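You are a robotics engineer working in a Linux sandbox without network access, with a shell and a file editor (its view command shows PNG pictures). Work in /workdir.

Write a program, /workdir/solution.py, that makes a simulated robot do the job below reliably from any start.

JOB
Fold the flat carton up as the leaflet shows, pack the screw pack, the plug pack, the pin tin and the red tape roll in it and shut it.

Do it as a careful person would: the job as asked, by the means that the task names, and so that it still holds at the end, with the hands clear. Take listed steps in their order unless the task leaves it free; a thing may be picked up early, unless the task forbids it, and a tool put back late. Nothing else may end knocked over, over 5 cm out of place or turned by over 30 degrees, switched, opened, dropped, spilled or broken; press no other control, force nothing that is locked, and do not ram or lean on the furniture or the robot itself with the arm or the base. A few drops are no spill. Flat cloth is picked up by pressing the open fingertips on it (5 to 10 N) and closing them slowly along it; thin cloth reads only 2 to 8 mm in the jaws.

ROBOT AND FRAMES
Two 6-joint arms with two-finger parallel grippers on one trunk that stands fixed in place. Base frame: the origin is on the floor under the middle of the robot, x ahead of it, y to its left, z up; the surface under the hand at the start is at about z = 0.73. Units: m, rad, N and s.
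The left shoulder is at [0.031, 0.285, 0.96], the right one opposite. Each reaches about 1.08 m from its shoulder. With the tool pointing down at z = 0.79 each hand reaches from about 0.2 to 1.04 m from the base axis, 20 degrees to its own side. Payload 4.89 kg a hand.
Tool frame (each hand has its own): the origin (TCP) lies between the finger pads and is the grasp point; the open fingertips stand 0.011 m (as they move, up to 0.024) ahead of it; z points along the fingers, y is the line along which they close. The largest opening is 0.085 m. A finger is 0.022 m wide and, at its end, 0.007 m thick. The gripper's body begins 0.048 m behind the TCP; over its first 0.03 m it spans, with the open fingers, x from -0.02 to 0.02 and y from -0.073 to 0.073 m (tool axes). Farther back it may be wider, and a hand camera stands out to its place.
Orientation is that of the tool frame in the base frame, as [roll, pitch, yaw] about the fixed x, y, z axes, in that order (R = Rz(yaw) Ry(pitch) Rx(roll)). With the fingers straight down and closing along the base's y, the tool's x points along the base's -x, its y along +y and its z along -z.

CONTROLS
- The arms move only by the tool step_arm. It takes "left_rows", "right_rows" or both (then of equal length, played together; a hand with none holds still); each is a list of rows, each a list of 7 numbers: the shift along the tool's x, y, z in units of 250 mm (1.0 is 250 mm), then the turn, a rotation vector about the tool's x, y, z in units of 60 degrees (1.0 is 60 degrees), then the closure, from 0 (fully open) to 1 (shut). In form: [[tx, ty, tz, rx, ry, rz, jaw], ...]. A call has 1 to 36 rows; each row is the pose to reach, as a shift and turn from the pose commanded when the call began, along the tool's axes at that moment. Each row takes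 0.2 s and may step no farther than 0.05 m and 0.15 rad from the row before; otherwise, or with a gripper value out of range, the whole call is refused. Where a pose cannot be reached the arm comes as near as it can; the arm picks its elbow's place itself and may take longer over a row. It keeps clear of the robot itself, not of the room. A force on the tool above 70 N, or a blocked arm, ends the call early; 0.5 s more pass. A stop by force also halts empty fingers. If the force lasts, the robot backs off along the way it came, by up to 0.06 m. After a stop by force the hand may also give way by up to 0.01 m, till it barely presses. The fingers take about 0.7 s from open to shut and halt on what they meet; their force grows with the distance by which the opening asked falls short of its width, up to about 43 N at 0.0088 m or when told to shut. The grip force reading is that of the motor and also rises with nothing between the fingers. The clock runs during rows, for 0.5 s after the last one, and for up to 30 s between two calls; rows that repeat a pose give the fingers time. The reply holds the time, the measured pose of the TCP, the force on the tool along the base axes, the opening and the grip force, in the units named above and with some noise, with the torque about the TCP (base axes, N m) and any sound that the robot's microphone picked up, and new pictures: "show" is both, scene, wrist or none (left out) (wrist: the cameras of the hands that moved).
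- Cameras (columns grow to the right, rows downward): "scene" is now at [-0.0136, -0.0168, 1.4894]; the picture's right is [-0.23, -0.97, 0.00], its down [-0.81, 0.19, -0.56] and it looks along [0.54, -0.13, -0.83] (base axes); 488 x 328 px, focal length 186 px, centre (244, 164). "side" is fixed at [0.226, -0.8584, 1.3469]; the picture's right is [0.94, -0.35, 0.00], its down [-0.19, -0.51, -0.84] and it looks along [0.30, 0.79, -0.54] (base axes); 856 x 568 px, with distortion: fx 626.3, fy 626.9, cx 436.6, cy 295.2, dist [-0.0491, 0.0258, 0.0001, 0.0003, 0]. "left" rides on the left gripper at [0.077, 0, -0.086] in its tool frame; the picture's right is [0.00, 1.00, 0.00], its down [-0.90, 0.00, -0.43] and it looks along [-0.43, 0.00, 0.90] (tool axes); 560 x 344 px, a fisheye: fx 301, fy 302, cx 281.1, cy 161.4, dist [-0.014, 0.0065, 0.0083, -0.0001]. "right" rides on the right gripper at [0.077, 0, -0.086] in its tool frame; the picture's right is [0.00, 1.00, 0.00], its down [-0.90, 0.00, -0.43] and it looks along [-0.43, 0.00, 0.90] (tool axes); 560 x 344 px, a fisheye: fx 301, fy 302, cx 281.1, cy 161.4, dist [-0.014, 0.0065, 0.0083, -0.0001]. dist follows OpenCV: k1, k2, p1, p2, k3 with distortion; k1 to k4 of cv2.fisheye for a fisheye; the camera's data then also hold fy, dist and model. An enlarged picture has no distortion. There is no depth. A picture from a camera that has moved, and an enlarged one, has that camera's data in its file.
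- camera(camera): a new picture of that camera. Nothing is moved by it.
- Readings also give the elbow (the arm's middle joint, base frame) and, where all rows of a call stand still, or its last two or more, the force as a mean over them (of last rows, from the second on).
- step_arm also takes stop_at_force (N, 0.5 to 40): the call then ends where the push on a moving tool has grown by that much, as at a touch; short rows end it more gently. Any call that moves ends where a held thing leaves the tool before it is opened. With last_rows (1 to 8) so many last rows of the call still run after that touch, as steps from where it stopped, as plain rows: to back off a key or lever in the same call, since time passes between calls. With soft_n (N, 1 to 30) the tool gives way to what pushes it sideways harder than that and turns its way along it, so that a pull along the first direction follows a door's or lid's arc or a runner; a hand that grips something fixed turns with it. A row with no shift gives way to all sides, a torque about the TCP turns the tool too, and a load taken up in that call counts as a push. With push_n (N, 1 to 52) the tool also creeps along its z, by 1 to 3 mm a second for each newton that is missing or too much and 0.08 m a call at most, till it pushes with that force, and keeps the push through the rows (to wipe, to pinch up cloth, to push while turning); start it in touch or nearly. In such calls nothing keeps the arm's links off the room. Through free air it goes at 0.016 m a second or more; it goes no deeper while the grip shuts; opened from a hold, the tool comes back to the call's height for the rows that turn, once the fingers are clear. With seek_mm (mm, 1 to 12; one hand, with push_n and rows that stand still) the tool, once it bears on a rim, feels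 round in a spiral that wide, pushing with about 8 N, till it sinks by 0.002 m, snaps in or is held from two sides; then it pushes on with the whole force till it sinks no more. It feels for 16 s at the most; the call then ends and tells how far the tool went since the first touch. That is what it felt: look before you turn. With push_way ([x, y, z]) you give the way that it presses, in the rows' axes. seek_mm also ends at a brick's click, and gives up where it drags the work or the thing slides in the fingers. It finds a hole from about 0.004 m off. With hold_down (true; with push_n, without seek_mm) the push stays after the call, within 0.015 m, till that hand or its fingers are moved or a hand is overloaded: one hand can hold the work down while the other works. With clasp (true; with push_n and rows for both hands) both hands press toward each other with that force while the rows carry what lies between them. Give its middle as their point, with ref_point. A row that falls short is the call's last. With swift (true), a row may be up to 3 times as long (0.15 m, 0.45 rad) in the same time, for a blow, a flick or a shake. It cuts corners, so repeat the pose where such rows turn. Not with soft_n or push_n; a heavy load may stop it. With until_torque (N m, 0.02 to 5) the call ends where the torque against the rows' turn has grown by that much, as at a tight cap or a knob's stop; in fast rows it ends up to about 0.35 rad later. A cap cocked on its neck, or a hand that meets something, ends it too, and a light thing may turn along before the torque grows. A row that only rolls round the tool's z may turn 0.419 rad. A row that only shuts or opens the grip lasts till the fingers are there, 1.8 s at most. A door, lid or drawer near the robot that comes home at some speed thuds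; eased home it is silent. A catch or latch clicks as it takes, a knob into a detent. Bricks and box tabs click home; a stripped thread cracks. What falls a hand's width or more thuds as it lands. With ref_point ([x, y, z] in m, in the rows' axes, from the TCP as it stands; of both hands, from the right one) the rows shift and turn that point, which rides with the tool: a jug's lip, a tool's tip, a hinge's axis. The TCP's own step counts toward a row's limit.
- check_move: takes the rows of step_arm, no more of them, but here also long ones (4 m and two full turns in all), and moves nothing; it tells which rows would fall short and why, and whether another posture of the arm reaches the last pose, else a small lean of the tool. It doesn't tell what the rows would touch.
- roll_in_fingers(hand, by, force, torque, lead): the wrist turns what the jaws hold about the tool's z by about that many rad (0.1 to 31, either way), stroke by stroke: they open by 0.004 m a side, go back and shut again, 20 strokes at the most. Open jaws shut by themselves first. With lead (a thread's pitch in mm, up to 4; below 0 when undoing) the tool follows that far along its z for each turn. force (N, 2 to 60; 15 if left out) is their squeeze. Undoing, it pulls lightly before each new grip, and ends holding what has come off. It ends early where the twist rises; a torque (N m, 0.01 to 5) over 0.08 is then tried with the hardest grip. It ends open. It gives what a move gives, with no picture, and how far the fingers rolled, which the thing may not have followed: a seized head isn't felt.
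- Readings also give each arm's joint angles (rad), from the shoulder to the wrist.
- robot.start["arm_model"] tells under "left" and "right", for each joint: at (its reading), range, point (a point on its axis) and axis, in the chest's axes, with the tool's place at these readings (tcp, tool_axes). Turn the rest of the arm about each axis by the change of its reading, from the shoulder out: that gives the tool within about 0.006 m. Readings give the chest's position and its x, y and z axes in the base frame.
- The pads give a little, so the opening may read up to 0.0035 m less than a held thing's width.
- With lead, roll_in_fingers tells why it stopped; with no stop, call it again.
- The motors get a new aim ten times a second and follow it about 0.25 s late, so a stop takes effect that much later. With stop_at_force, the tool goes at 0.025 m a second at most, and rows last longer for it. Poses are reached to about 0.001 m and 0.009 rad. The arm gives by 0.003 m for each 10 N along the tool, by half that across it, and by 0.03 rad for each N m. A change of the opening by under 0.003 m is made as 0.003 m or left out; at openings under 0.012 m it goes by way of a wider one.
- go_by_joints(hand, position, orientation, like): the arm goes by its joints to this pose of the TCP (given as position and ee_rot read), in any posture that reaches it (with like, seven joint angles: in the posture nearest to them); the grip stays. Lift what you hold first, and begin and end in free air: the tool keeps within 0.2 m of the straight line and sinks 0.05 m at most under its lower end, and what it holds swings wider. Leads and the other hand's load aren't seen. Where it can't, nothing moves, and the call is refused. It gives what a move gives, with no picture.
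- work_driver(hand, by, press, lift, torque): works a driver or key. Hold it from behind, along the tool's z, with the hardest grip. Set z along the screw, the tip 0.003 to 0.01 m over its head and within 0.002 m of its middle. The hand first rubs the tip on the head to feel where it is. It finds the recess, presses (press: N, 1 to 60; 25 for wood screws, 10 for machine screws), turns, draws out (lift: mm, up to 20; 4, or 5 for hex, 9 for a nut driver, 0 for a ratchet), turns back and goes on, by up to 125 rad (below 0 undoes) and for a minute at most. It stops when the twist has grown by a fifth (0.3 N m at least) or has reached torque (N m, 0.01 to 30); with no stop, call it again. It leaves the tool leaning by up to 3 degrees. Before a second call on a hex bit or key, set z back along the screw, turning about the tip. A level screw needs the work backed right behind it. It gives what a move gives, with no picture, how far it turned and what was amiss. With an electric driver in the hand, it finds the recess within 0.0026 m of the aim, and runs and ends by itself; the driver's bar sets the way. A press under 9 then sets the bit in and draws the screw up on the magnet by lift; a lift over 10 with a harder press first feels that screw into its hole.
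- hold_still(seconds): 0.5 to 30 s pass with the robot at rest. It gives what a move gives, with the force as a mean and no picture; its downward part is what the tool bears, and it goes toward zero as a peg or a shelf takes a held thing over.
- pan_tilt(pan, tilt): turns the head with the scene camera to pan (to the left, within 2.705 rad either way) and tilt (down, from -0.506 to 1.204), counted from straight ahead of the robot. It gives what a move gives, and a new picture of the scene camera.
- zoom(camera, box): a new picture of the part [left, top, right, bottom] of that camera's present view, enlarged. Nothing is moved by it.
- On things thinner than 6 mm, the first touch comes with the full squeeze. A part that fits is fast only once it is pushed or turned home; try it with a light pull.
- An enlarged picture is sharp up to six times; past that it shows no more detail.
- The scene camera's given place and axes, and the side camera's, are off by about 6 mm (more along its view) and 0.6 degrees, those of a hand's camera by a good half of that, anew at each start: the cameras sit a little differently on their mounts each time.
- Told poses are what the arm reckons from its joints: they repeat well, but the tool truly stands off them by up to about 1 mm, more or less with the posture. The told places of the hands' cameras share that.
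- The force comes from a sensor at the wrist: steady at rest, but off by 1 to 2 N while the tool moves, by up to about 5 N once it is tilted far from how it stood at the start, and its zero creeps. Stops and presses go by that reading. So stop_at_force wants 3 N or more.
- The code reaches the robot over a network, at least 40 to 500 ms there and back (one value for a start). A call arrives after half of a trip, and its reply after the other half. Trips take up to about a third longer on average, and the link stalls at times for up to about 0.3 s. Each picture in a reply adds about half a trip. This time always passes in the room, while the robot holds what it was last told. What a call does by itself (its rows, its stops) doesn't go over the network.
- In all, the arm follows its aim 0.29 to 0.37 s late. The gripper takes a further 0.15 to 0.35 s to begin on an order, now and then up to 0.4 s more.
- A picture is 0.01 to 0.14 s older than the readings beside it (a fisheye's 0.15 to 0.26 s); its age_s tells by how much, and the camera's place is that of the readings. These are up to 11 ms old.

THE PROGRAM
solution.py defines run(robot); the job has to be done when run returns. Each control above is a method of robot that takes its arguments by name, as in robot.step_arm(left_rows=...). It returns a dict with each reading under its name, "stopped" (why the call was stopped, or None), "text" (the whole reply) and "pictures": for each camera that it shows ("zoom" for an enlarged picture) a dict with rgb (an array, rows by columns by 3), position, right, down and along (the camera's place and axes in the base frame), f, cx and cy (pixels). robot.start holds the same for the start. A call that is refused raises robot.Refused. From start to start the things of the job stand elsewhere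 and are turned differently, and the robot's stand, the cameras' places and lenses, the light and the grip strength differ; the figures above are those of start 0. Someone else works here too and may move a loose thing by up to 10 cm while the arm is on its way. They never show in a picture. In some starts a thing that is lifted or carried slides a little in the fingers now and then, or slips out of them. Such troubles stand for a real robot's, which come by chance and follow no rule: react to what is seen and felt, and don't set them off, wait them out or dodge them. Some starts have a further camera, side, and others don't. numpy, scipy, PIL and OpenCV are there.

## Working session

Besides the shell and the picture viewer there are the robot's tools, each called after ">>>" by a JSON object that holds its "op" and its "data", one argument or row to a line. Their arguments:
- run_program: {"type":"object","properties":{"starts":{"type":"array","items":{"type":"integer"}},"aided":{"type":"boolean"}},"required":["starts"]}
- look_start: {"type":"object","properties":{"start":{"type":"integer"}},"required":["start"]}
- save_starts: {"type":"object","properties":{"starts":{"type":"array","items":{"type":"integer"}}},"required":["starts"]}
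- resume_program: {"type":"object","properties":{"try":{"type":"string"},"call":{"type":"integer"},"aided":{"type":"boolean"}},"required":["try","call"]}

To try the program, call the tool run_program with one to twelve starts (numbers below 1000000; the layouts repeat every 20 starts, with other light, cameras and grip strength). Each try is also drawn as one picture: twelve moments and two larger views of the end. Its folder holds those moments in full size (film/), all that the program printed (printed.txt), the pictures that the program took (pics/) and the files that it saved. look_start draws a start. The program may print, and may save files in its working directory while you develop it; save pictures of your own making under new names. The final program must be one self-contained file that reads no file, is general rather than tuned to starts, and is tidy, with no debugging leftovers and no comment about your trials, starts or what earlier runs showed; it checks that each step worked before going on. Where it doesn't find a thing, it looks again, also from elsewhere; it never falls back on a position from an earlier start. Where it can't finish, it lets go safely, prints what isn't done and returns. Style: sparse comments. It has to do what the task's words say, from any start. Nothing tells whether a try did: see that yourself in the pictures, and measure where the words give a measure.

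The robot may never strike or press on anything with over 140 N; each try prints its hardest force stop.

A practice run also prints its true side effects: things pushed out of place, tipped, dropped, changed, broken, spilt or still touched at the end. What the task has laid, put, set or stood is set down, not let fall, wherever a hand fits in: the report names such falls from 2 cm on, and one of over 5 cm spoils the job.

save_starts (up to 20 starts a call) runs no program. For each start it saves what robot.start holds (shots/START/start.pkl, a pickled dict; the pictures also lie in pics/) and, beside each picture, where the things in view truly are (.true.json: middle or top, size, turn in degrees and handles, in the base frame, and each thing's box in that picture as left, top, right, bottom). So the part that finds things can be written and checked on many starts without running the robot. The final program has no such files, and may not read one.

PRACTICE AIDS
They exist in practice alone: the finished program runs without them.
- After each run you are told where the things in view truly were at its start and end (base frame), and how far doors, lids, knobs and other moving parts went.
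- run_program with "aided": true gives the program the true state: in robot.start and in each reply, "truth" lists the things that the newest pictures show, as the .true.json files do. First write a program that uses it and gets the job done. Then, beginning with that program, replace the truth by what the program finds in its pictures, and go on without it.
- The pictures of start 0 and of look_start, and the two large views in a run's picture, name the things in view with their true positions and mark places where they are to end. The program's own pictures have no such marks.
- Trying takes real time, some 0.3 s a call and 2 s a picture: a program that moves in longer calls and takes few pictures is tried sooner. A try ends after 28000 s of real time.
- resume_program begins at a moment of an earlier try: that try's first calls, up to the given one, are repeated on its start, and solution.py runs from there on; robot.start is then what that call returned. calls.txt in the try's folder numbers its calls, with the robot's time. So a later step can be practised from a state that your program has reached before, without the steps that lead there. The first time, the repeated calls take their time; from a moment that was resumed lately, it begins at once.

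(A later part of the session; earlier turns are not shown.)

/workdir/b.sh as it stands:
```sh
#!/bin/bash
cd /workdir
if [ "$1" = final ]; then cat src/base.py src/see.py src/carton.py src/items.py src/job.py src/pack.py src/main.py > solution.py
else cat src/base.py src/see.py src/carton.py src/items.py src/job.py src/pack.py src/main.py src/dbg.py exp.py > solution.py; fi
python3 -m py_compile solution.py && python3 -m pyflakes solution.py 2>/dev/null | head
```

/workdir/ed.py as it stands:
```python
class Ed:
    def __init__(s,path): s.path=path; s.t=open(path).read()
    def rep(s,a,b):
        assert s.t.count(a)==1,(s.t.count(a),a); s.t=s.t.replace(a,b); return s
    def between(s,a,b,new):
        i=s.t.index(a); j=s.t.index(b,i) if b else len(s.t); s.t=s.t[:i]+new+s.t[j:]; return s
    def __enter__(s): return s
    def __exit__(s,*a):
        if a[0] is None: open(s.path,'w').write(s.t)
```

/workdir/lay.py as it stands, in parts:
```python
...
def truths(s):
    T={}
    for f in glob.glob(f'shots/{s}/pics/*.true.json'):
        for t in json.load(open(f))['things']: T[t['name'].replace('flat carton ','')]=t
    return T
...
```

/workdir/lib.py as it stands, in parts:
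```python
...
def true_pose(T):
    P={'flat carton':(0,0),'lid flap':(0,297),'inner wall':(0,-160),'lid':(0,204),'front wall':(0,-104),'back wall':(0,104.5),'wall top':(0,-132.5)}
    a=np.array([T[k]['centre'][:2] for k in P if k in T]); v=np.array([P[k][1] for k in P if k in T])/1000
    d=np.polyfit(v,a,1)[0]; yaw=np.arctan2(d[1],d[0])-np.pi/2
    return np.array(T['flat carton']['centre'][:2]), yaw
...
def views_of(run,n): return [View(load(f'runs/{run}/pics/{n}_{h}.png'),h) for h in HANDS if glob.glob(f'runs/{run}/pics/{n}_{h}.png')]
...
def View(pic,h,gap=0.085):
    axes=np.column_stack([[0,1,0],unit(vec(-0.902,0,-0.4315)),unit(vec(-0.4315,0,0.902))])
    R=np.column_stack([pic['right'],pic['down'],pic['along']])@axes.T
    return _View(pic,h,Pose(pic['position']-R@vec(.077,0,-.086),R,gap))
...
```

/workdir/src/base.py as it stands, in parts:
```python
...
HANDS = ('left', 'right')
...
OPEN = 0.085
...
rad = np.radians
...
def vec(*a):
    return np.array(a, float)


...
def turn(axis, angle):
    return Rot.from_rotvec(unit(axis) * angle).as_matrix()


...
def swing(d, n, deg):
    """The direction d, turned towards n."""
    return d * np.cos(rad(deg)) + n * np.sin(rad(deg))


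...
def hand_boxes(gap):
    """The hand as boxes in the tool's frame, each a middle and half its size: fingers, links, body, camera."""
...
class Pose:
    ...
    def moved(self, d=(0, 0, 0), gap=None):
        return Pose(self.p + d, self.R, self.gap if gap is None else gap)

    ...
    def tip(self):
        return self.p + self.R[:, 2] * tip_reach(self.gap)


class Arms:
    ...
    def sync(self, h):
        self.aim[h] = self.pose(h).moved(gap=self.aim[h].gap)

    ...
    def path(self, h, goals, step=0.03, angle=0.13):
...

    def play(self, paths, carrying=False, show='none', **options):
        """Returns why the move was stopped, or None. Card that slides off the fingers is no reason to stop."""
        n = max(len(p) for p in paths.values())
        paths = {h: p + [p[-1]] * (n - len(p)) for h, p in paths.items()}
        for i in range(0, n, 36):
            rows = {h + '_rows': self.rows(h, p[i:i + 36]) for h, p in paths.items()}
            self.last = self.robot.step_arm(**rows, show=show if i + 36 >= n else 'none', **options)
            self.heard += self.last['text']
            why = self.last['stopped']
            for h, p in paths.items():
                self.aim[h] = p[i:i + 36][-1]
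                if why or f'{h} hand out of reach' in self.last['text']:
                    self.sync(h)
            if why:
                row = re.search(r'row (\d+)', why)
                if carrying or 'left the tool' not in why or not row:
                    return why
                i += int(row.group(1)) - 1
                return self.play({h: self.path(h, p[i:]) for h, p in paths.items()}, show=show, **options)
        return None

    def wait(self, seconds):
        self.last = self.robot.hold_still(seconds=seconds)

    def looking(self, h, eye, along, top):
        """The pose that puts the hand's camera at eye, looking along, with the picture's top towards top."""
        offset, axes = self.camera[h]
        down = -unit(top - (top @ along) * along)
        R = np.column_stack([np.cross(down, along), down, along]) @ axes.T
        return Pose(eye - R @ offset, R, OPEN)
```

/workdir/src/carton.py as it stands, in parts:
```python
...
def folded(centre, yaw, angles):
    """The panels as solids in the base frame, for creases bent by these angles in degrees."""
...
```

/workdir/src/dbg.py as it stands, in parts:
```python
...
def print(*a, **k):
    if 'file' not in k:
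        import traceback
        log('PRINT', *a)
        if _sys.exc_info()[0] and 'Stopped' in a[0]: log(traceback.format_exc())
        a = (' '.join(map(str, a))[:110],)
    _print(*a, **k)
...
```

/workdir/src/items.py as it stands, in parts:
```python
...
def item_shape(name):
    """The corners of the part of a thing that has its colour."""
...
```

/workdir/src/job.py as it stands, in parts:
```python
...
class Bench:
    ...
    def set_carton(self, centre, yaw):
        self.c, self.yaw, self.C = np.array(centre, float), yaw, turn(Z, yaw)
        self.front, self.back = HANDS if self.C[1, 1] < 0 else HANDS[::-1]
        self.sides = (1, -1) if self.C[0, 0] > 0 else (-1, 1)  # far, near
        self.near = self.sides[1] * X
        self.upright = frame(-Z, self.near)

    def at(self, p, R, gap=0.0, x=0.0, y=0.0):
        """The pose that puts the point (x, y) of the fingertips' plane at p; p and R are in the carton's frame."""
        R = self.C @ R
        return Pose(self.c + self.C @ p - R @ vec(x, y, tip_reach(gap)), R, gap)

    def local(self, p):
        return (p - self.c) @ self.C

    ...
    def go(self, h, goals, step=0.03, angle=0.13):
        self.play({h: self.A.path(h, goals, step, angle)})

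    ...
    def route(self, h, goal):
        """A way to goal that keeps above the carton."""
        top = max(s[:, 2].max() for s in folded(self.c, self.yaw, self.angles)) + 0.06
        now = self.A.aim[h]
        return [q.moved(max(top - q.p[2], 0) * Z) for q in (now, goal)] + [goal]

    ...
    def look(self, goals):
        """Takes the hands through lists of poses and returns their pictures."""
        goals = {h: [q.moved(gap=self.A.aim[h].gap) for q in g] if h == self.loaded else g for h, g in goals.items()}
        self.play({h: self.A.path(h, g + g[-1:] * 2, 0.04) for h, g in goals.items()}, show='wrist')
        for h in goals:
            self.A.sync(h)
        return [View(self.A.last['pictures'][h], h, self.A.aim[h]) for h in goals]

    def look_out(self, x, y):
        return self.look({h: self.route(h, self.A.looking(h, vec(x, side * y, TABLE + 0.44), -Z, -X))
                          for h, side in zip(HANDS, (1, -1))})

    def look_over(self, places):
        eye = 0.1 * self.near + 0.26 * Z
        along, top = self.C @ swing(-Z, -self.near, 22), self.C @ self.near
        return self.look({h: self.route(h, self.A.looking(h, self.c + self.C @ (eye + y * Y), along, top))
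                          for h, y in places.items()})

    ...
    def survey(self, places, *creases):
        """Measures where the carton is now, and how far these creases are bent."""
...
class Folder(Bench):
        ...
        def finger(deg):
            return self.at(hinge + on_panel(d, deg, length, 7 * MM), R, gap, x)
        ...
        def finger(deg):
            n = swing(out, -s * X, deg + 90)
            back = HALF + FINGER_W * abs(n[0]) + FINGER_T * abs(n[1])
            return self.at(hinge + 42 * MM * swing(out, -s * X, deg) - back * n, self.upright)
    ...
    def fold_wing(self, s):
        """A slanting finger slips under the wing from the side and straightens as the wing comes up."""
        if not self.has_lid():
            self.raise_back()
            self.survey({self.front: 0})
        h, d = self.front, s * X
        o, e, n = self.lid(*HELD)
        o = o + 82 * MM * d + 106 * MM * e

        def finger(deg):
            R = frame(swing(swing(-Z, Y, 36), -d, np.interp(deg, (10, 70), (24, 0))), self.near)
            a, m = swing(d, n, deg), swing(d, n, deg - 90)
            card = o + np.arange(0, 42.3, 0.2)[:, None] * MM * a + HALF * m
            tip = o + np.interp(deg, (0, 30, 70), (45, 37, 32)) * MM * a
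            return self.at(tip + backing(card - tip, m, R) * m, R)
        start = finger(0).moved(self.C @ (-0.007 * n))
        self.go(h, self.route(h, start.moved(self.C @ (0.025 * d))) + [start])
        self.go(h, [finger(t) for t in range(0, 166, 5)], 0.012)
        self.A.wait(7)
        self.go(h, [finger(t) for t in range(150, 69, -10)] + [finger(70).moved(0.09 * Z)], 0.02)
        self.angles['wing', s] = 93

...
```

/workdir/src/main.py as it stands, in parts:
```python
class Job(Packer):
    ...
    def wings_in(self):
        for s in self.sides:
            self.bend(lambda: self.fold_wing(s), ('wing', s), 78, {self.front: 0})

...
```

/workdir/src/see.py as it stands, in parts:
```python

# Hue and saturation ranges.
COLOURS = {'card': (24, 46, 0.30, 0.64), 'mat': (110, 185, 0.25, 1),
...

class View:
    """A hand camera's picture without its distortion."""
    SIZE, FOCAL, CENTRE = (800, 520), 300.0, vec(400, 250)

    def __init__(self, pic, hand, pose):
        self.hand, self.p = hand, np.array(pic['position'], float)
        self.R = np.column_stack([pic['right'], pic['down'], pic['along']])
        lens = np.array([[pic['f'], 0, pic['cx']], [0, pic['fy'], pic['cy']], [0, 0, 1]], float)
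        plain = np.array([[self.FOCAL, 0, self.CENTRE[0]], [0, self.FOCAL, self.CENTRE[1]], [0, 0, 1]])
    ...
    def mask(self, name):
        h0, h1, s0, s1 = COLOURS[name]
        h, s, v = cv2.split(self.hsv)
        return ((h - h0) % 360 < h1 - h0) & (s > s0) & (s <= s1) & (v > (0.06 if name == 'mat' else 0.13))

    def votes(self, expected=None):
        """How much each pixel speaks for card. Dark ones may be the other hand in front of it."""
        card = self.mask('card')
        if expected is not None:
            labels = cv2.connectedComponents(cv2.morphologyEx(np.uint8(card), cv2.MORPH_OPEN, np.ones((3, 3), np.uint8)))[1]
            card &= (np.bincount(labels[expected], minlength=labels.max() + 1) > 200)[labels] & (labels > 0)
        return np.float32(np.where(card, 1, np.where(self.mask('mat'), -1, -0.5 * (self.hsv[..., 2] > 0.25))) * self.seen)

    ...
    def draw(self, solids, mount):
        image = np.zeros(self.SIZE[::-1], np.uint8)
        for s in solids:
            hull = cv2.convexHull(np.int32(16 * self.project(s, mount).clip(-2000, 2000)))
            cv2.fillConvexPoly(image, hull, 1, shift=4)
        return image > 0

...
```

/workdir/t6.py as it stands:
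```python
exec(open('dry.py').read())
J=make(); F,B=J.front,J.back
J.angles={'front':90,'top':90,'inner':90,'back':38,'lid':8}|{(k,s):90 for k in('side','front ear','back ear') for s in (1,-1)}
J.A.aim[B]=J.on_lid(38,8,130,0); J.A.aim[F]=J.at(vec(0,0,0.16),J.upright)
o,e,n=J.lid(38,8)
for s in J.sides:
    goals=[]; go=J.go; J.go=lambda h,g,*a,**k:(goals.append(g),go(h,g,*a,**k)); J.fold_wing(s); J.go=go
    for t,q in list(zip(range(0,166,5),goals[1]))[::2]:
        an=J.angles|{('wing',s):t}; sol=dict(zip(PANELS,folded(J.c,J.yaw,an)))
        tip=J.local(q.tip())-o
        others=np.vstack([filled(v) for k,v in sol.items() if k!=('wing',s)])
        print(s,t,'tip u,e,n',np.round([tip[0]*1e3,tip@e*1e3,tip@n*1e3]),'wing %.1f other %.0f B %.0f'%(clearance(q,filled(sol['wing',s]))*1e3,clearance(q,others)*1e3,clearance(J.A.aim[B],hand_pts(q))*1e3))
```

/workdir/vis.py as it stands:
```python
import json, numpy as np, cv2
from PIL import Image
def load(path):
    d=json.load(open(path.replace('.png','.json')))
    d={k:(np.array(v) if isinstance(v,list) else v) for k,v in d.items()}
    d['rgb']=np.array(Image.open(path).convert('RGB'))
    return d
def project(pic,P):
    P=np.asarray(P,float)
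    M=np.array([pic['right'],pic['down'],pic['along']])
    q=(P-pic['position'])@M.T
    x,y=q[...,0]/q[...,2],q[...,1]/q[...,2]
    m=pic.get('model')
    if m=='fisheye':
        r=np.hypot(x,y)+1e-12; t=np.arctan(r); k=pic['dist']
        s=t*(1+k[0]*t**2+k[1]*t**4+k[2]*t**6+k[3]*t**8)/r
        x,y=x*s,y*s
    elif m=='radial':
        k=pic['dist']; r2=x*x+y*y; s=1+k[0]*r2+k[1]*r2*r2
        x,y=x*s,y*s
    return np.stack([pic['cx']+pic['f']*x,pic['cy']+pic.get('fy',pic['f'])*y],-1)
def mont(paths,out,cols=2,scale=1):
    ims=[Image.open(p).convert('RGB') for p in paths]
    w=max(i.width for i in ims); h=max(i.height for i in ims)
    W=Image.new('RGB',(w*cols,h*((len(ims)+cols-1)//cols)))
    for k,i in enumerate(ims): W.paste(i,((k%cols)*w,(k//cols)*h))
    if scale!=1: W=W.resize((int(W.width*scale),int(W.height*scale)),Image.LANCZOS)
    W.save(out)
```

View /workdir/pics/m.png

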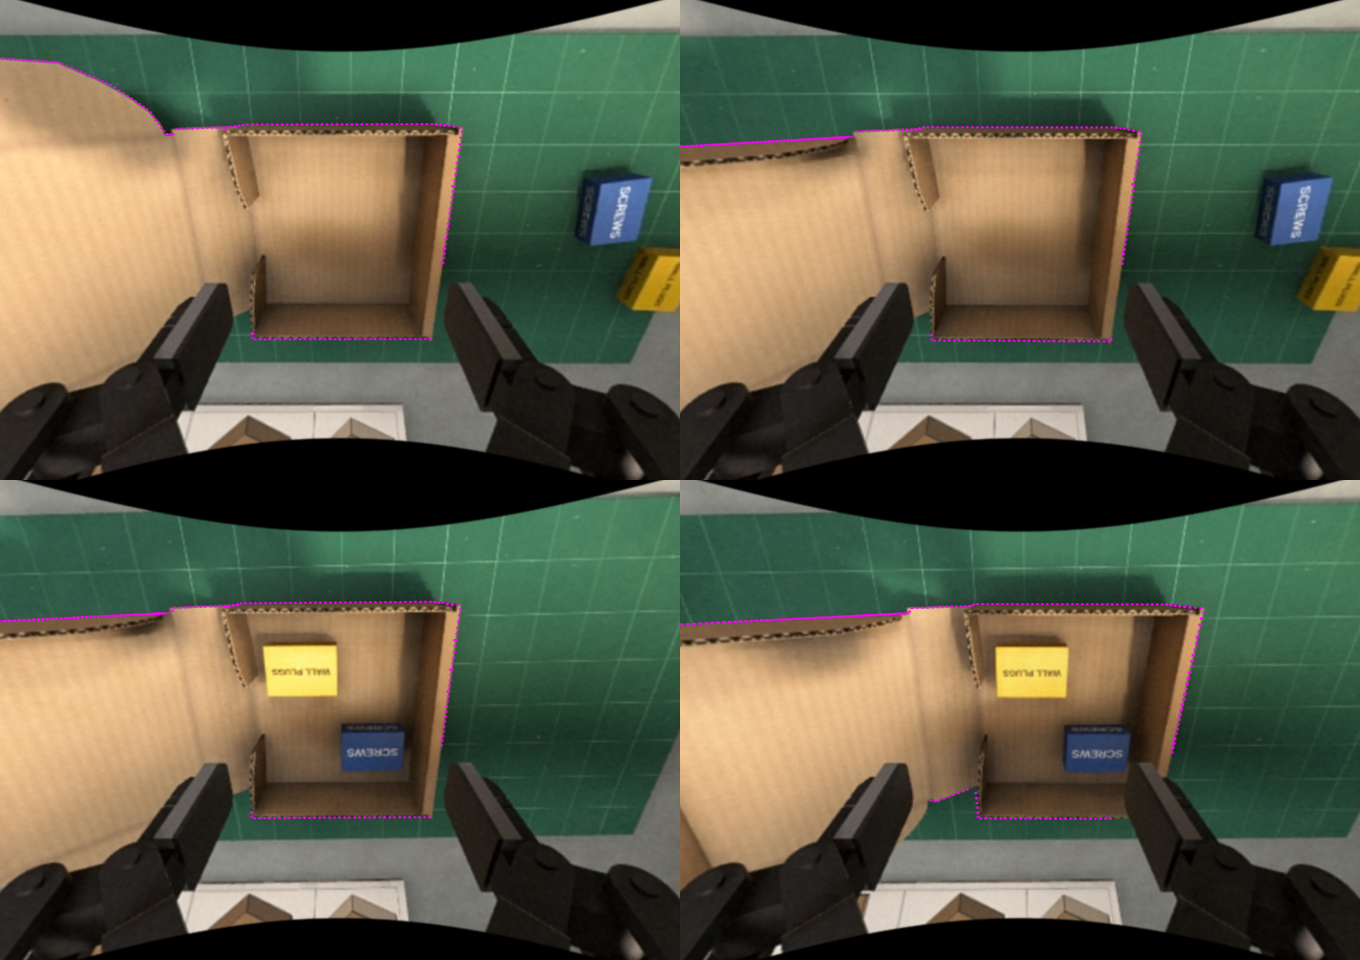

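```bash
cd /workdir && cat > t7.py <<'E'
from lib import *
import os
np.set_printoptions(precision=2,suppress=True)
def stats(v,m):
    m=cv2.erode(np.uint8(m&v.seen),np.ones((5,5),np.uint8))>0
    if m.sum()<40: return None
    x=v.hsv[m]; x[:,0]=(x[:,0]+30)%360-30
    return np.percentile(x,[15,50,85],axis=0)
def fmt(a): return 'h%3.0f/%3.0f/%3.0f s%.2f/%.2f/%.2f v%.2f'%(*a[:,0],*a[:,1],a[1,2]) if a is not None else ' '*35
for s in range(20):
    T=truths(s); c,y=true_pose(T)
    for h in HANDS:
        v=View(load(f'shots/{s}/pics/000_{h}.png'),h); z=np.zeros(6)
        card=stats(v,v.draw(folded(vec(*c,.7435),y,{}),z)&(v.hsv[...,2]>.2))
        out=[]
        for n in ('plug pack','pin tin'):
            if n in T:
                R=turn(Z,rad(T[n]['yaw'])); out.append(stats(v,v.draw([item_shape(n)@R.T+T[n]['centre']],z)&(v.hsv[...,2]>.2)&(v.hsv[...,0]<80)))
        if any(o is not None for o in out): print(s,h[0],fmt(card),'|',' | '.join(map(fmt,out)))
E
python3 t7.py | sed 's/ \+|/ |/g'; python3 - <<'E'
import sys; sys.path.insert(0,'/workdir')
from lib import *
for n in ('229','230'):
    v=views_of('043_start7',n)[0]
    print(v.hsv[20+175:20+182,60+280:60+325].reshape(-1,3).mean(0), v.hsv[20+250:20+260,60+280:60+325].reshape(-1,3).mean(0))
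E
```

```text
0 l h 29/ 30/ 31 s0.38/0.39/0.41 v0.66 | h 43/ 44/ 44 s0.80/0.83/0.86 v0.65 |                                    
1 l h 32/ 33/ 34 s0.42/0.43/0.44 v0.82 | h 44/ 44/ 45 s0.83/0.87/0.88 v0.81 |                                    
1 r h 32/ 33/ 37 s0.38/0.42/0.44 v0.96 | h 43/ 44/ 45 s0.67/0.83/0.86 v0.78 | h 24/ 25/ 26 s0.60/0.80/0.88 v0.98
3 l h 33/ 34/ 35 s0.46/0.47/0.49 v0.49 | h 44/ 44/ 45 s0.78/0.80/0.82 v0.83 |                                    
3 r h 30/ 31/ 32 s0.46/0.48/0.49 v0.54 | h 43/ 44/ 45 s0.77/0.83/0.92 v0.79 | h 23/ 23/ 24 s0.67/0.85/0.92 v0.68
4 l h 36/ 36/ 37 s0.38/0.39/0.40 v0.59 | h 46/ 46/ 47 s0.74/0.77/0.79 v0.74 |                                    
4 r h 34/ 35/ 36 s0.40/0.42/0.43 v0.60 | | h 23/ 25/ 25 s0.62/0.91/0.97 v0.62
5 l h 27/ 28/ 29 s0.49/0.50/0.51 v0.77 | h 38/ 38/ 39 s0.82/0.84/0.88 v0.72 |                                    
5 r h 30/ 31/ 32 s0.45/0.46/0.47 v0.60 | | h 21/ 23/ 23 s0.64/0.92/0.98 v0.48
6 l h 31/ 32/ 33 s0.34/0.39/0.42 v0.78 | h 41/ 42/ 43 s0.86/0.89/0.91 v0.60 |                                    
6 r h 30/ 31/ 32 s0.39/0.42/0.44 v0.66 | | h 22/ 23/ 24 s0.67/0.92/0.98 v0.58
7 l h 31/ 32/ 35 s0.37/0.39/0.42 v0.86 | h 43/ 44/ 44 s0.80/0.84/0.90 v0.75 |                                    
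7 r h 33/ 34/ 36 s0.35/0.37/0.40 v0.86 | | h 25/ 26/ 26 s0.59/0.85/0.94 v0.88
8 l h 32/ 33/ 34 s0.43/0.44/0.46 v0.72 | h 43/ 43/ 44 s0.83/0.86/0.89 v0.73 |                                    
8 r h 29/ 30/ 31 s0.44/0.45/0.46 v0.60 | | h 21/ 22/ 22 s0.64/0.88/0.92 v0.53
9 l h 33/ 34/ 35 s0.35/0.36/0.38 v0.63 | h 46/ 47/ 47 s0.74/0.78/0.79 v0.82 |                                    
9 r h 32/ 33/ 34 s0.38/0.39/0.41 v0.50 | | h 14/ 16/ 18 s0.37/0.46/0.57 v0.85
10 l h 33/ 34/ 35 s0.47/0.48/0.50 v0.60 | h 43/ 43/ 44 s0.87/0.90/0.92 v0.60 |                                    
10 r h 32/ 34/ 35 s0.41/0.43/0.44 v0.51 | | h 23/ 24/ 25 s0.64/0.94/0.98 v0.48
11 r h 33/ 34/ 34 s0.41/0.42/0.44 v0.66 | | h 23/ 24/ 24 s0.68/0.90/0.97 v0.62
12 l h 32/ 33/ 34 s0.41/0.44/0.45 v0.61 | h 43/ 43/ 44 s0.88/0.92/0.93 v0.38 |                                    
12 r h 29/ 31/ 32 s0.45/0.47/0.49 v0.56 | h 40/ 41/ 41 s0.86/0.88/0.91 v0.26 | h 22/ 23/ 23 s0.69/0.91/0.97 v0.52
13 r h 31/ 32/ 32 s0.41/0.42/0.43 v0.54 | | h 22/ 23/ 23 s0.59/0.83/0.87 v0.78
14 l h 36/ 37/ 38 s0.34/0.36/0.37 v0.73 | h 56/ 60/ 64 s0.42/0.48/0.54 v0.95 |                                    
14 r h 31/ 32/ 39 s0.39/0.44/0.45 v0.88 | | h 22/ 22/ 23 s0.59/0.84/0.90 v0.68
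15 l h 31/ 32/ 33 s0.41/0.43/0.44 v0.89 | h 42/ 43/ 45 s0.75/0.79/0.82 v0.97 |                                    
15 r h 33/ 34/ 34 s0.40/0.41/0.42 v0.66 | | h 22/ 23/ 24 s0.61/0.87/0.93 v0.60
16 l h 31/ 32/ 33 s0.41/0.42/0.43 v0.75 | h 43/ 44/ 44 s0.80/0.83/0.84 v0.90 |                                    
16 r h 31/ 32/ 33 s0.41/0.43/0.44 v0.73 | h 42/ 44/ 44 s0.83/0.86/0.88 v0.73 | h 20/ 21/ 30 s0.29/0.76/0.83 v0.59
17 l h 31/ 31/ 32 s0.49/0.50/0.51 v0.74 | h 42/ 45/ 46 s0.73/0.76/0.78 v1.00 |                                    
17 r h 31/ 32/ 33 s0.46/0.48/0.49 v0.59 | h 43/ 43/ 44 s0.83/0.87/0.93 v0.74 | h 21/ 22/ 22 s0.61/0.73/0.83 v0.72
18 r h 30/ 31/ 32 s0.44/0.45/0.46 v0.64 | | h 19/ 20/ 22 s0.57/0.75/0.83 v0.55
19 l h 30/ 31/ 31 s0.39/0.43/0.45 v0.69 | h 41/ 41/ 42 s0.84/0.88/0.91 v0.48 | h 22/ 23/ 23 s0.70/0.84/0.90 v0.58
19 r h 29/ 29/ 30 s0.45/0.48/0.49 v0.75 | | h 21/ 23/ 23 s0.68/0.94/0.98 v0.62
[54.216976    0.4929722   0.99535215] [29.469547    0.47213137  0.48136234]
[33.76186     0.49787873  0.5588093 ] [29.558144    0.48938298  0.37755266]
```

```bash
cd /workdir && python3 - <<'E'
from ed import Ed
with Ed('src/see.py') as e:
    e.between("# Hue and saturation ranges.","class View:",'''# Ranges of hue and saturation. A second range is the colour as it looks in a glare.
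COLOURS = {'card': [(24, 46, 0.30, 0.64)], 'mat': [(110, 185, 0.25, 1)],
           'screw pack': [(200, 245, 0.28, 1)], 'plug pack': [(37, 62, 0.60, 1), (47, 75, 0.30, 1)],
           'pin tin': [(13, 30, 0.62, 1), (12, 21, 0.33, 1)], 'red tape roll': [(-14, 12, 0.42, 1)]}


''')
    e.between("        h0, h1, s0, s1 = COLOURS[name]","    def votes(self",'''        h, s, v = cv2.split(self.hsv)
        fits = [((h - h0) % 360 < h1 - h0) & (s > s0) & (s <= s1) for h0, h1, s0, s1 in COLOURS[name]]
        return np.any(fits, 0) & (v > (0.06 if name == 'mat' else 0.13))

''')
with Ed('src/base.py') as e:
    e.between("    def play(self, paths, carrying=False","    def wait(self, seconds):",'''    def play(self, paths, carrying=False, show='none', tries=10, **options):
        """Returns why the move was stopped, or None.

        It goes on after a row that falls short, and after card that slides off the fingers."""
        n = max(len(p) for p in paths.values())
        paths = {h: p + [p[-1]] * (n - len(p)) for h, p in paths.items()}
        for i in range(0, n, 36):
            rows = {h + '_rows': self.rows(h, p[i:i + 36]) for h, p in paths.items()}
            self.last = self.robot.step_arm(**rows, show=show if i + 36 >= n else 'none', **options)
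            self.heard += self.last['text']
            stop, short = self.last['stopped'], re.search(r'out of reach.*', self.last['text'])
            why = stop or (short and short.group())
            for h, p in paths.items():
                self.aim[h] = p[i:i + 36][-1]
                if why:
                    self.sync(h)
            if why:
                row = re.search(r'row (\\d+)', why)
                if not row or not tries or (stop and (carrying or 'left the tool' not in stop)):
                    return why
                i = min(i + int(row.group(1)) - 1 + (0 if stop else 2), n - 1)
                rest = {h: self.path(h, p[i:]) for h, p in paths.items()}
                return self.play(rest, carrying, show, tries - 1 if i < n - 1 else 0, **options)
        return None

''')
with Ed('src/job.py') as e:
    e.rep('''        self.play({h: self.A.path(h, g + g[-1:] * 2, 0.04) for h, g in goals.items()}, show='wrist')
''','''        why = self.A.play({h: self.A.path(h, g + g[-1:] * 2, 0.04) for h, g in goals.items()}, show='wrist')
        if why:
            for h in goals:
                self.A.sync(h)
            self.A.play({h: [self.A.aim[h]] * 2 for h in goals}, show='wrist', tries=0)
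''')
with Ed('src/main.py') as e:
    e.rep("('wing', s), 78, {self.front: 0})","('wing', s), 75, {self.front: 0.09})")
E
cat > dry.py <<'E'
"""dry run of the planned poses, with IK"""
import numpy as np, pickle, sys
from lay import truths
for _f in ('base','see','carton','items','job','pack','main'): exec(open(f'/workdir/src/{_f}.py').read())
def true_pose(T):
    P={'flat carton':(0,0),'lid flap':(0,297),'inner wall':(0,-160),'lid':(0,204),'front wall':(0,-104),'back wall':(0,104.5),'wall top':(0,-132.5)}
    a=np.array([T[k]['centre'][:2] for k in P if k in T]); v=np.array([P[k][1] for k in P if k in T])/1000
    d=np.polyfit(v,a,1)[0]; return np.array(T['flat carton']['centre'][:2]), np.arctan2(d[1],d[0])-np.pi/2
def hand_pts(q):
    g=np.array([(x,y,z) for x in np.linspace(-1,1,5) for y in np.linspace(-1,1,5) for z in np.linspace(-1,1,9)])
    return np.vstack([m+g*h for m,h in hand_boxes(q.gap)])@q.R.T+q.p
def rod(a,t):
    K=np.array([[0,-a[2],a[1]],[a[2],0,-a[0]],[-a[1],a[0],0]]); return np.eye(3)+np.sin(t)*K+(1-np.cos(t))*K@K
class IK:
    def __init__(s,m):
        k=[0,1,3,4,5,6]; s.q0=np.array(m['at'])[k]; s.rg=np.array(m['range'])[k]; s.P=np.array(m['point'])[k]+[0,0,.96]; s.a=np.array(m['axis'])[k]
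        s.a/=np.linalg.norm(s.a,axis=1,keepdims=True); s.t=np.array(m['tcp'])+[0,0,.96]; s.R=np.array(m['tool_axes']).T; s.q=s.q0.copy()
    def fk(s,q):
        R,p=np.eye(3),np.zeros(3); ax,pt=[],[]
        for a,P,d in zip(s.a,s.P,q-s.q0):
            ax.append(R@a); pt.append(R@P+p); Q=rod(a,d); p=p+R@(P-Q@P); R=R@Q
        return R@s.t+p,R@s.R,np.array(ax),np.array(pt)
    def solve(s,g):
        q=s.q.copy()
        for _ in range(25):
            p,R,ax,pt=s.fk(q); E=g.R@R.T; e=np.r_[g.p-p,0.3*0.5*np.array([E[2,1]-E[1,2],E[0,2]-E[2,0],E[1,0]-E[0,1]])]
            if np.linalg.norm(e)<3e-4: break
            Jm=np.vstack([np.cross(ax,p-pt).T,0.3*ax.T])
            q=np.clip(q+np.linalg.solve(Jm.T@Jm+1e-4*np.eye(6),Jm.T@e),s.rg[:,0],s.rg[:,1])
        s.q=q; s.pt=pt; return np.linalg.norm(e)
def make(s=0,ik=False,move=(0,0)):
    class Fake: start=pickle.load(open(f'/workdir/shots/{s}/start.pkl','rb'))
    J=Job(Fake); c,y=true_pose(truths(s)); J.set_carton(vec(*(c+move),0.7435),y); J.mat_x=c[0]; A=J.A
    iks={h:IK(Fake.start['arm_model'][h]) for h in HANDS}; J.rec=[]
    def play(paths,*a,**k):
        f,names=sys._getframe(1),[]
        while f and f.f_code.co_name!='<module>':
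            if f.f_code.co_name not in ('go','play','<lambda>','look','touch','look_over','survey','grip'): names.append(f'{f.f_code.co_name}:{f.f_lineno}')
            f=f.f_back
        for h,p in paths.items():
            for q in p[len(p)%2-1 if len(p)%2 else 1::2]:
                e=iks[h].solve(q) if ik else 0
                J.rec.append((names[0],h,e,iks[h].q.copy(),q,A.aim[HANDS[h=='left']],iks[h].pt.copy() if ik else None))
            A.aim[h]=p[-1]
        return 'stop_at_force' in k and names[0].split(':')[0] in ('rest_on','catch_edge') and 'x' or None
    A.play=play; A.wait=lambda s:None; A.pose=lambda h:A.aim[h]; A.gap=lambda h:A.aim[h].gap or (0.009 if h==J.front else 0.003)
    J.push=lambda h:np.zeros(3); J.press=lambda *a:None; J.is_at=lambda h,p,w:np.linalg.norm(J.local(A.aim[h].tip())-p)<0.03
    def look(goals): play({h:A.path(h,g,0.04) for h,g in goals.items()}); return []
    J.look=look; J.measure=lambda *a:(1,0); J.check_load=lambda *a:None
    return J
def fold(J):
    J.clicked=True
    J.look_out(*J.LOOKOUTS[0]); F,B=J.front,J.back
    J.look({h: [J.A.looking(h, J.c + J.C @ vec(0, y, 0.25), -Z, J.C @ top)] for h, y, top in ((F, -0.11, Y), (B, 0.24, -Y))}); J.look_over({F: -0.08, B: 0.22})
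    J.go(F,J.at(vec(0, -0.12, 0.14), J.upright, OPEN))
    for f in (J.sides_up,J.front_ears_in,J.front_up,J.front_locked,J.back_ears_in,J.back_up,J.wings_in,J.flap_in,J.lid_shut): f()
E
cat > t8.py <<'E'
exec(open('dry.py').read())
from collections import defaultdict
np.set_printoptions(precision=2,suppress=True)
for s in map(int,sys.argv[1:]):
    J=make(s,True); fold(J); bad=defaultdict(float)
    for n,h,e,q,*_ in J.rec:
        if e>0.001: bad[n+h[0]]=max(bad[n+h[0]],e)
    Q=np.array([r[3] for r in J.rec]); i=Q[:,2].argmin(); k=Q[:,2].argmax()
    print(s,np.round(J.c[:2],2),round(np.degrees(J.yaw)%360),{k:round(v*1000) for k,v in bad.items()},'elbow %.2f %s %.2f %s'%(Q[i,2],J.rec[i][0],Q[k,2],J.rec[k][0]),'j5',Q[:,4].min().round(2),Q[:,4].max().round(2),'j6',Q[:,5].min().round(2),Q[:,5].max().round(2))
E
time python3 t8.py 7 8 3 17 0 2 4 9 11 15
```

```text
7 [0.59 0.04] 180 {'fold_wing:423l': 135} elbow 0.03 fold_wing:423 2.18 fold_ear:277 j5 0.71 2.32 j6 -1.64 1.58
8 [0.62 0.01] 183 {'fold_wing:423l': 440, 'fold_wing:424l': 23} elbow 0.03 fold_wing:423 2.06 fold_ear:277 j5 0.74 2.36 j6 -1.54 1.68
3 [0.61 0.06] 179 {'fold_wing:423l': 346} elbow 0.03 fold_wing:423 2.15 fold_ear:277 j5 0.69 2.31 j6 -1.69 1.53
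17 [0.61 0.12] 180 {} elbow 0.12 fold_wing:423 2.25 fold_ear:277 j5 0.67 2.28 j6 -1.81 1.62
0 [ 0.44 -0.02] 179 {} elbow 0.90 fold_wing:423 2.50 lower_lid:466 j5 0.79 2.3 j6 -1.51 1.71
2 [ 0.42 -0.03] 345 {} elbow 1.26 fold_wing:423 2.61 tuck_flap:478 j5 0.79 2.37 j6 -1.66 1.89
4 [ 0.44 -0.05] 168 {} elbow 0.61 fold_wing:423 2.71 lower_lid:466 j5 0.79 2.22 j6 -1.67 1.56
9 [0.58 0.1 ] 164 {} elbow 0.12 fold_wing:423 2.49 lower_lid:466 j5 0.66 2.11 j6 -2.06 1.93
11 [ 0.49 -0.12] 347 {} elbow 1.16 fold_wing:423 2.54 fold_ear:277 j5 0.73 2.34 j6 -1.66 1.59
15 [0.6  0.13] 183 {} elbow 0.45 fold_wing:423 2.30 fold_ear:277 j5 0.67 2.29 j6 -1.81 1.6
real	0m4.204s
user	0m4.264s
sys	0m0.076s
```

```bash
cd /workdir && python3 - <<'E'
from ed import Ed
with Ed('src/job.py') as e:
    e.rep("        self.go(h, self.route(h, start.moved(self.C @ (0.025 * d))) + [start])\n",
          "        self.go(h, [start.moved(self.C @ v) for v in (0.025 * d + 0.06 * (Z - Y), 0.025 * d, 0 * d)])\n")
    e.rep("swing(swing(-Z, Y, 36), -d, np.interp(deg, (10, 70), (24, 0)))","swing(-n, -d, np.interp(deg, (10, 70), (22, 0)))")
    e.rep("[finger(70).moved(0.09 * Z)], 0.02)\n        self.angles['wing', s]","[finger(70).moved(self.C @ (0.07 * n))], 0.02)\n        self.angles['wing', s]")
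with Ed('src/main.py') as e:
    e.rep("""                self.survey({self.front: 0})
            else:""","""                self.survey({self.front: 0.03})
            else:""")
E
python3 t8.py 7 8 3 17 0 2 4 9 11 12 6 5; python3 t6.py | awk 'NR%3==1'
```

```text
7 [0.59 0.04] 180 {} elbow 0.66 fold_wing:423 2.21 fold_wing:423 j5 0.71 2.32 j6 -1.64 1.58
8 [0.62 0.01] 183 {} elbow 0.34 fold_wing:423 2.07 fold_wing:423 j5 0.71 2.36 j6 -1.54 1.68
3 [0.61 0.06] 179 {} elbow 0.52 fold_wing:423 2.22 fold_wing:423 j5 0.69 2.31 j6 -1.69 1.53
17 [0.61 0.12] 180 {} elbow 0.74 fold_wing:423 2.36 fold_wing:423 j5 0.67 2.28 j6 -1.81 1.62
0 [ 0.44 -0.02] 179 {} elbow 1.22 fold_wing:423 2.50 lower_lid:466 j5 0.7 2.3 j6 -1.51 1.71
2 [ 0.42 -0.03] 345 {} elbow 1.30 look_out:107 2.61 tuck_flap:478 j5 0.7 2.37 j6 -1.66 1.89
4 [ 0.44 -0.05] 168 {} elbow 0.99 fold_wing:423 2.71 lower_lid:466 j5 0.71 2.22 j6 -1.67 1.56
9 [0.58 0.1 ] 164 {} elbow 0.67 fold_wing:423 2.49 fold_wing:423 j5 0.66 2.11 j6 -2.06 1.93
11 [ 0.49 -0.12] 347 {} elbow 1.29 fold_ear:276 2.54 fold_ear:277 j5 0.7 2.34 j6 -1.66 1.59
12 [0.62 0.07] 181 {} elbow 0.57 fold_wing:423 2.23 fold_wing:423 j5 0.69 2.32 j6 -1.69 1.52
6 [0.6  0.05] 182 {} elbow 0.68 fold_wing:423 2.21 fold_wing:423 j5 0.71 2.33 j6 -1.63 1.59
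5 [0.6  0.04] 180 {} elbow 0.58 fold_wing:423 2.20 fold_wing:423 j5 0.71 2.32 j6 -1.65 1.57
-1 0 tip u,e,n [-127.  106.  -24.] wing 0.0 other 38 B 103
-1 30 tip u,e,n [-125.  106.   -1.] wing 0.0 other 32 B 105
-1 60 tip u,e,n [-114.  106.   20.] wing 0.0 other 28 B 94
-1 90 tip u,e,n [-95. 106.  32.] wing 0.0 other 31 B 78
-1 120 tip u,e,n [-75. 106.  33.] wing 0.5 other 32 B 61
-1 150 tip u,e,n [-58. 106.  22.] wing 0.4 other 21 B 41
1 10 tip u,e,n [128. 106. -14.] wing -0.0 other 35 B 89
1 40 tip u,e,n [123. 106.   7.] wing -0.0 other 30 B 94
1 70 tip u,e,n [109. 106.  24.] wing -0.0 other 27 B 89
1 100 tip u,e,n [ 89. 106.  34.] wing 0.4 other 32 B 73
1 130 tip u,e,n [ 69. 106.  31.] wing -0.0 other 29 B 54
1 160 tip u,e,n [ 54. 106.  16.] wing 0.0 other 14 B 36
```

```bash
cd /workdir && bash b.sh
```

```text
(no output)
```

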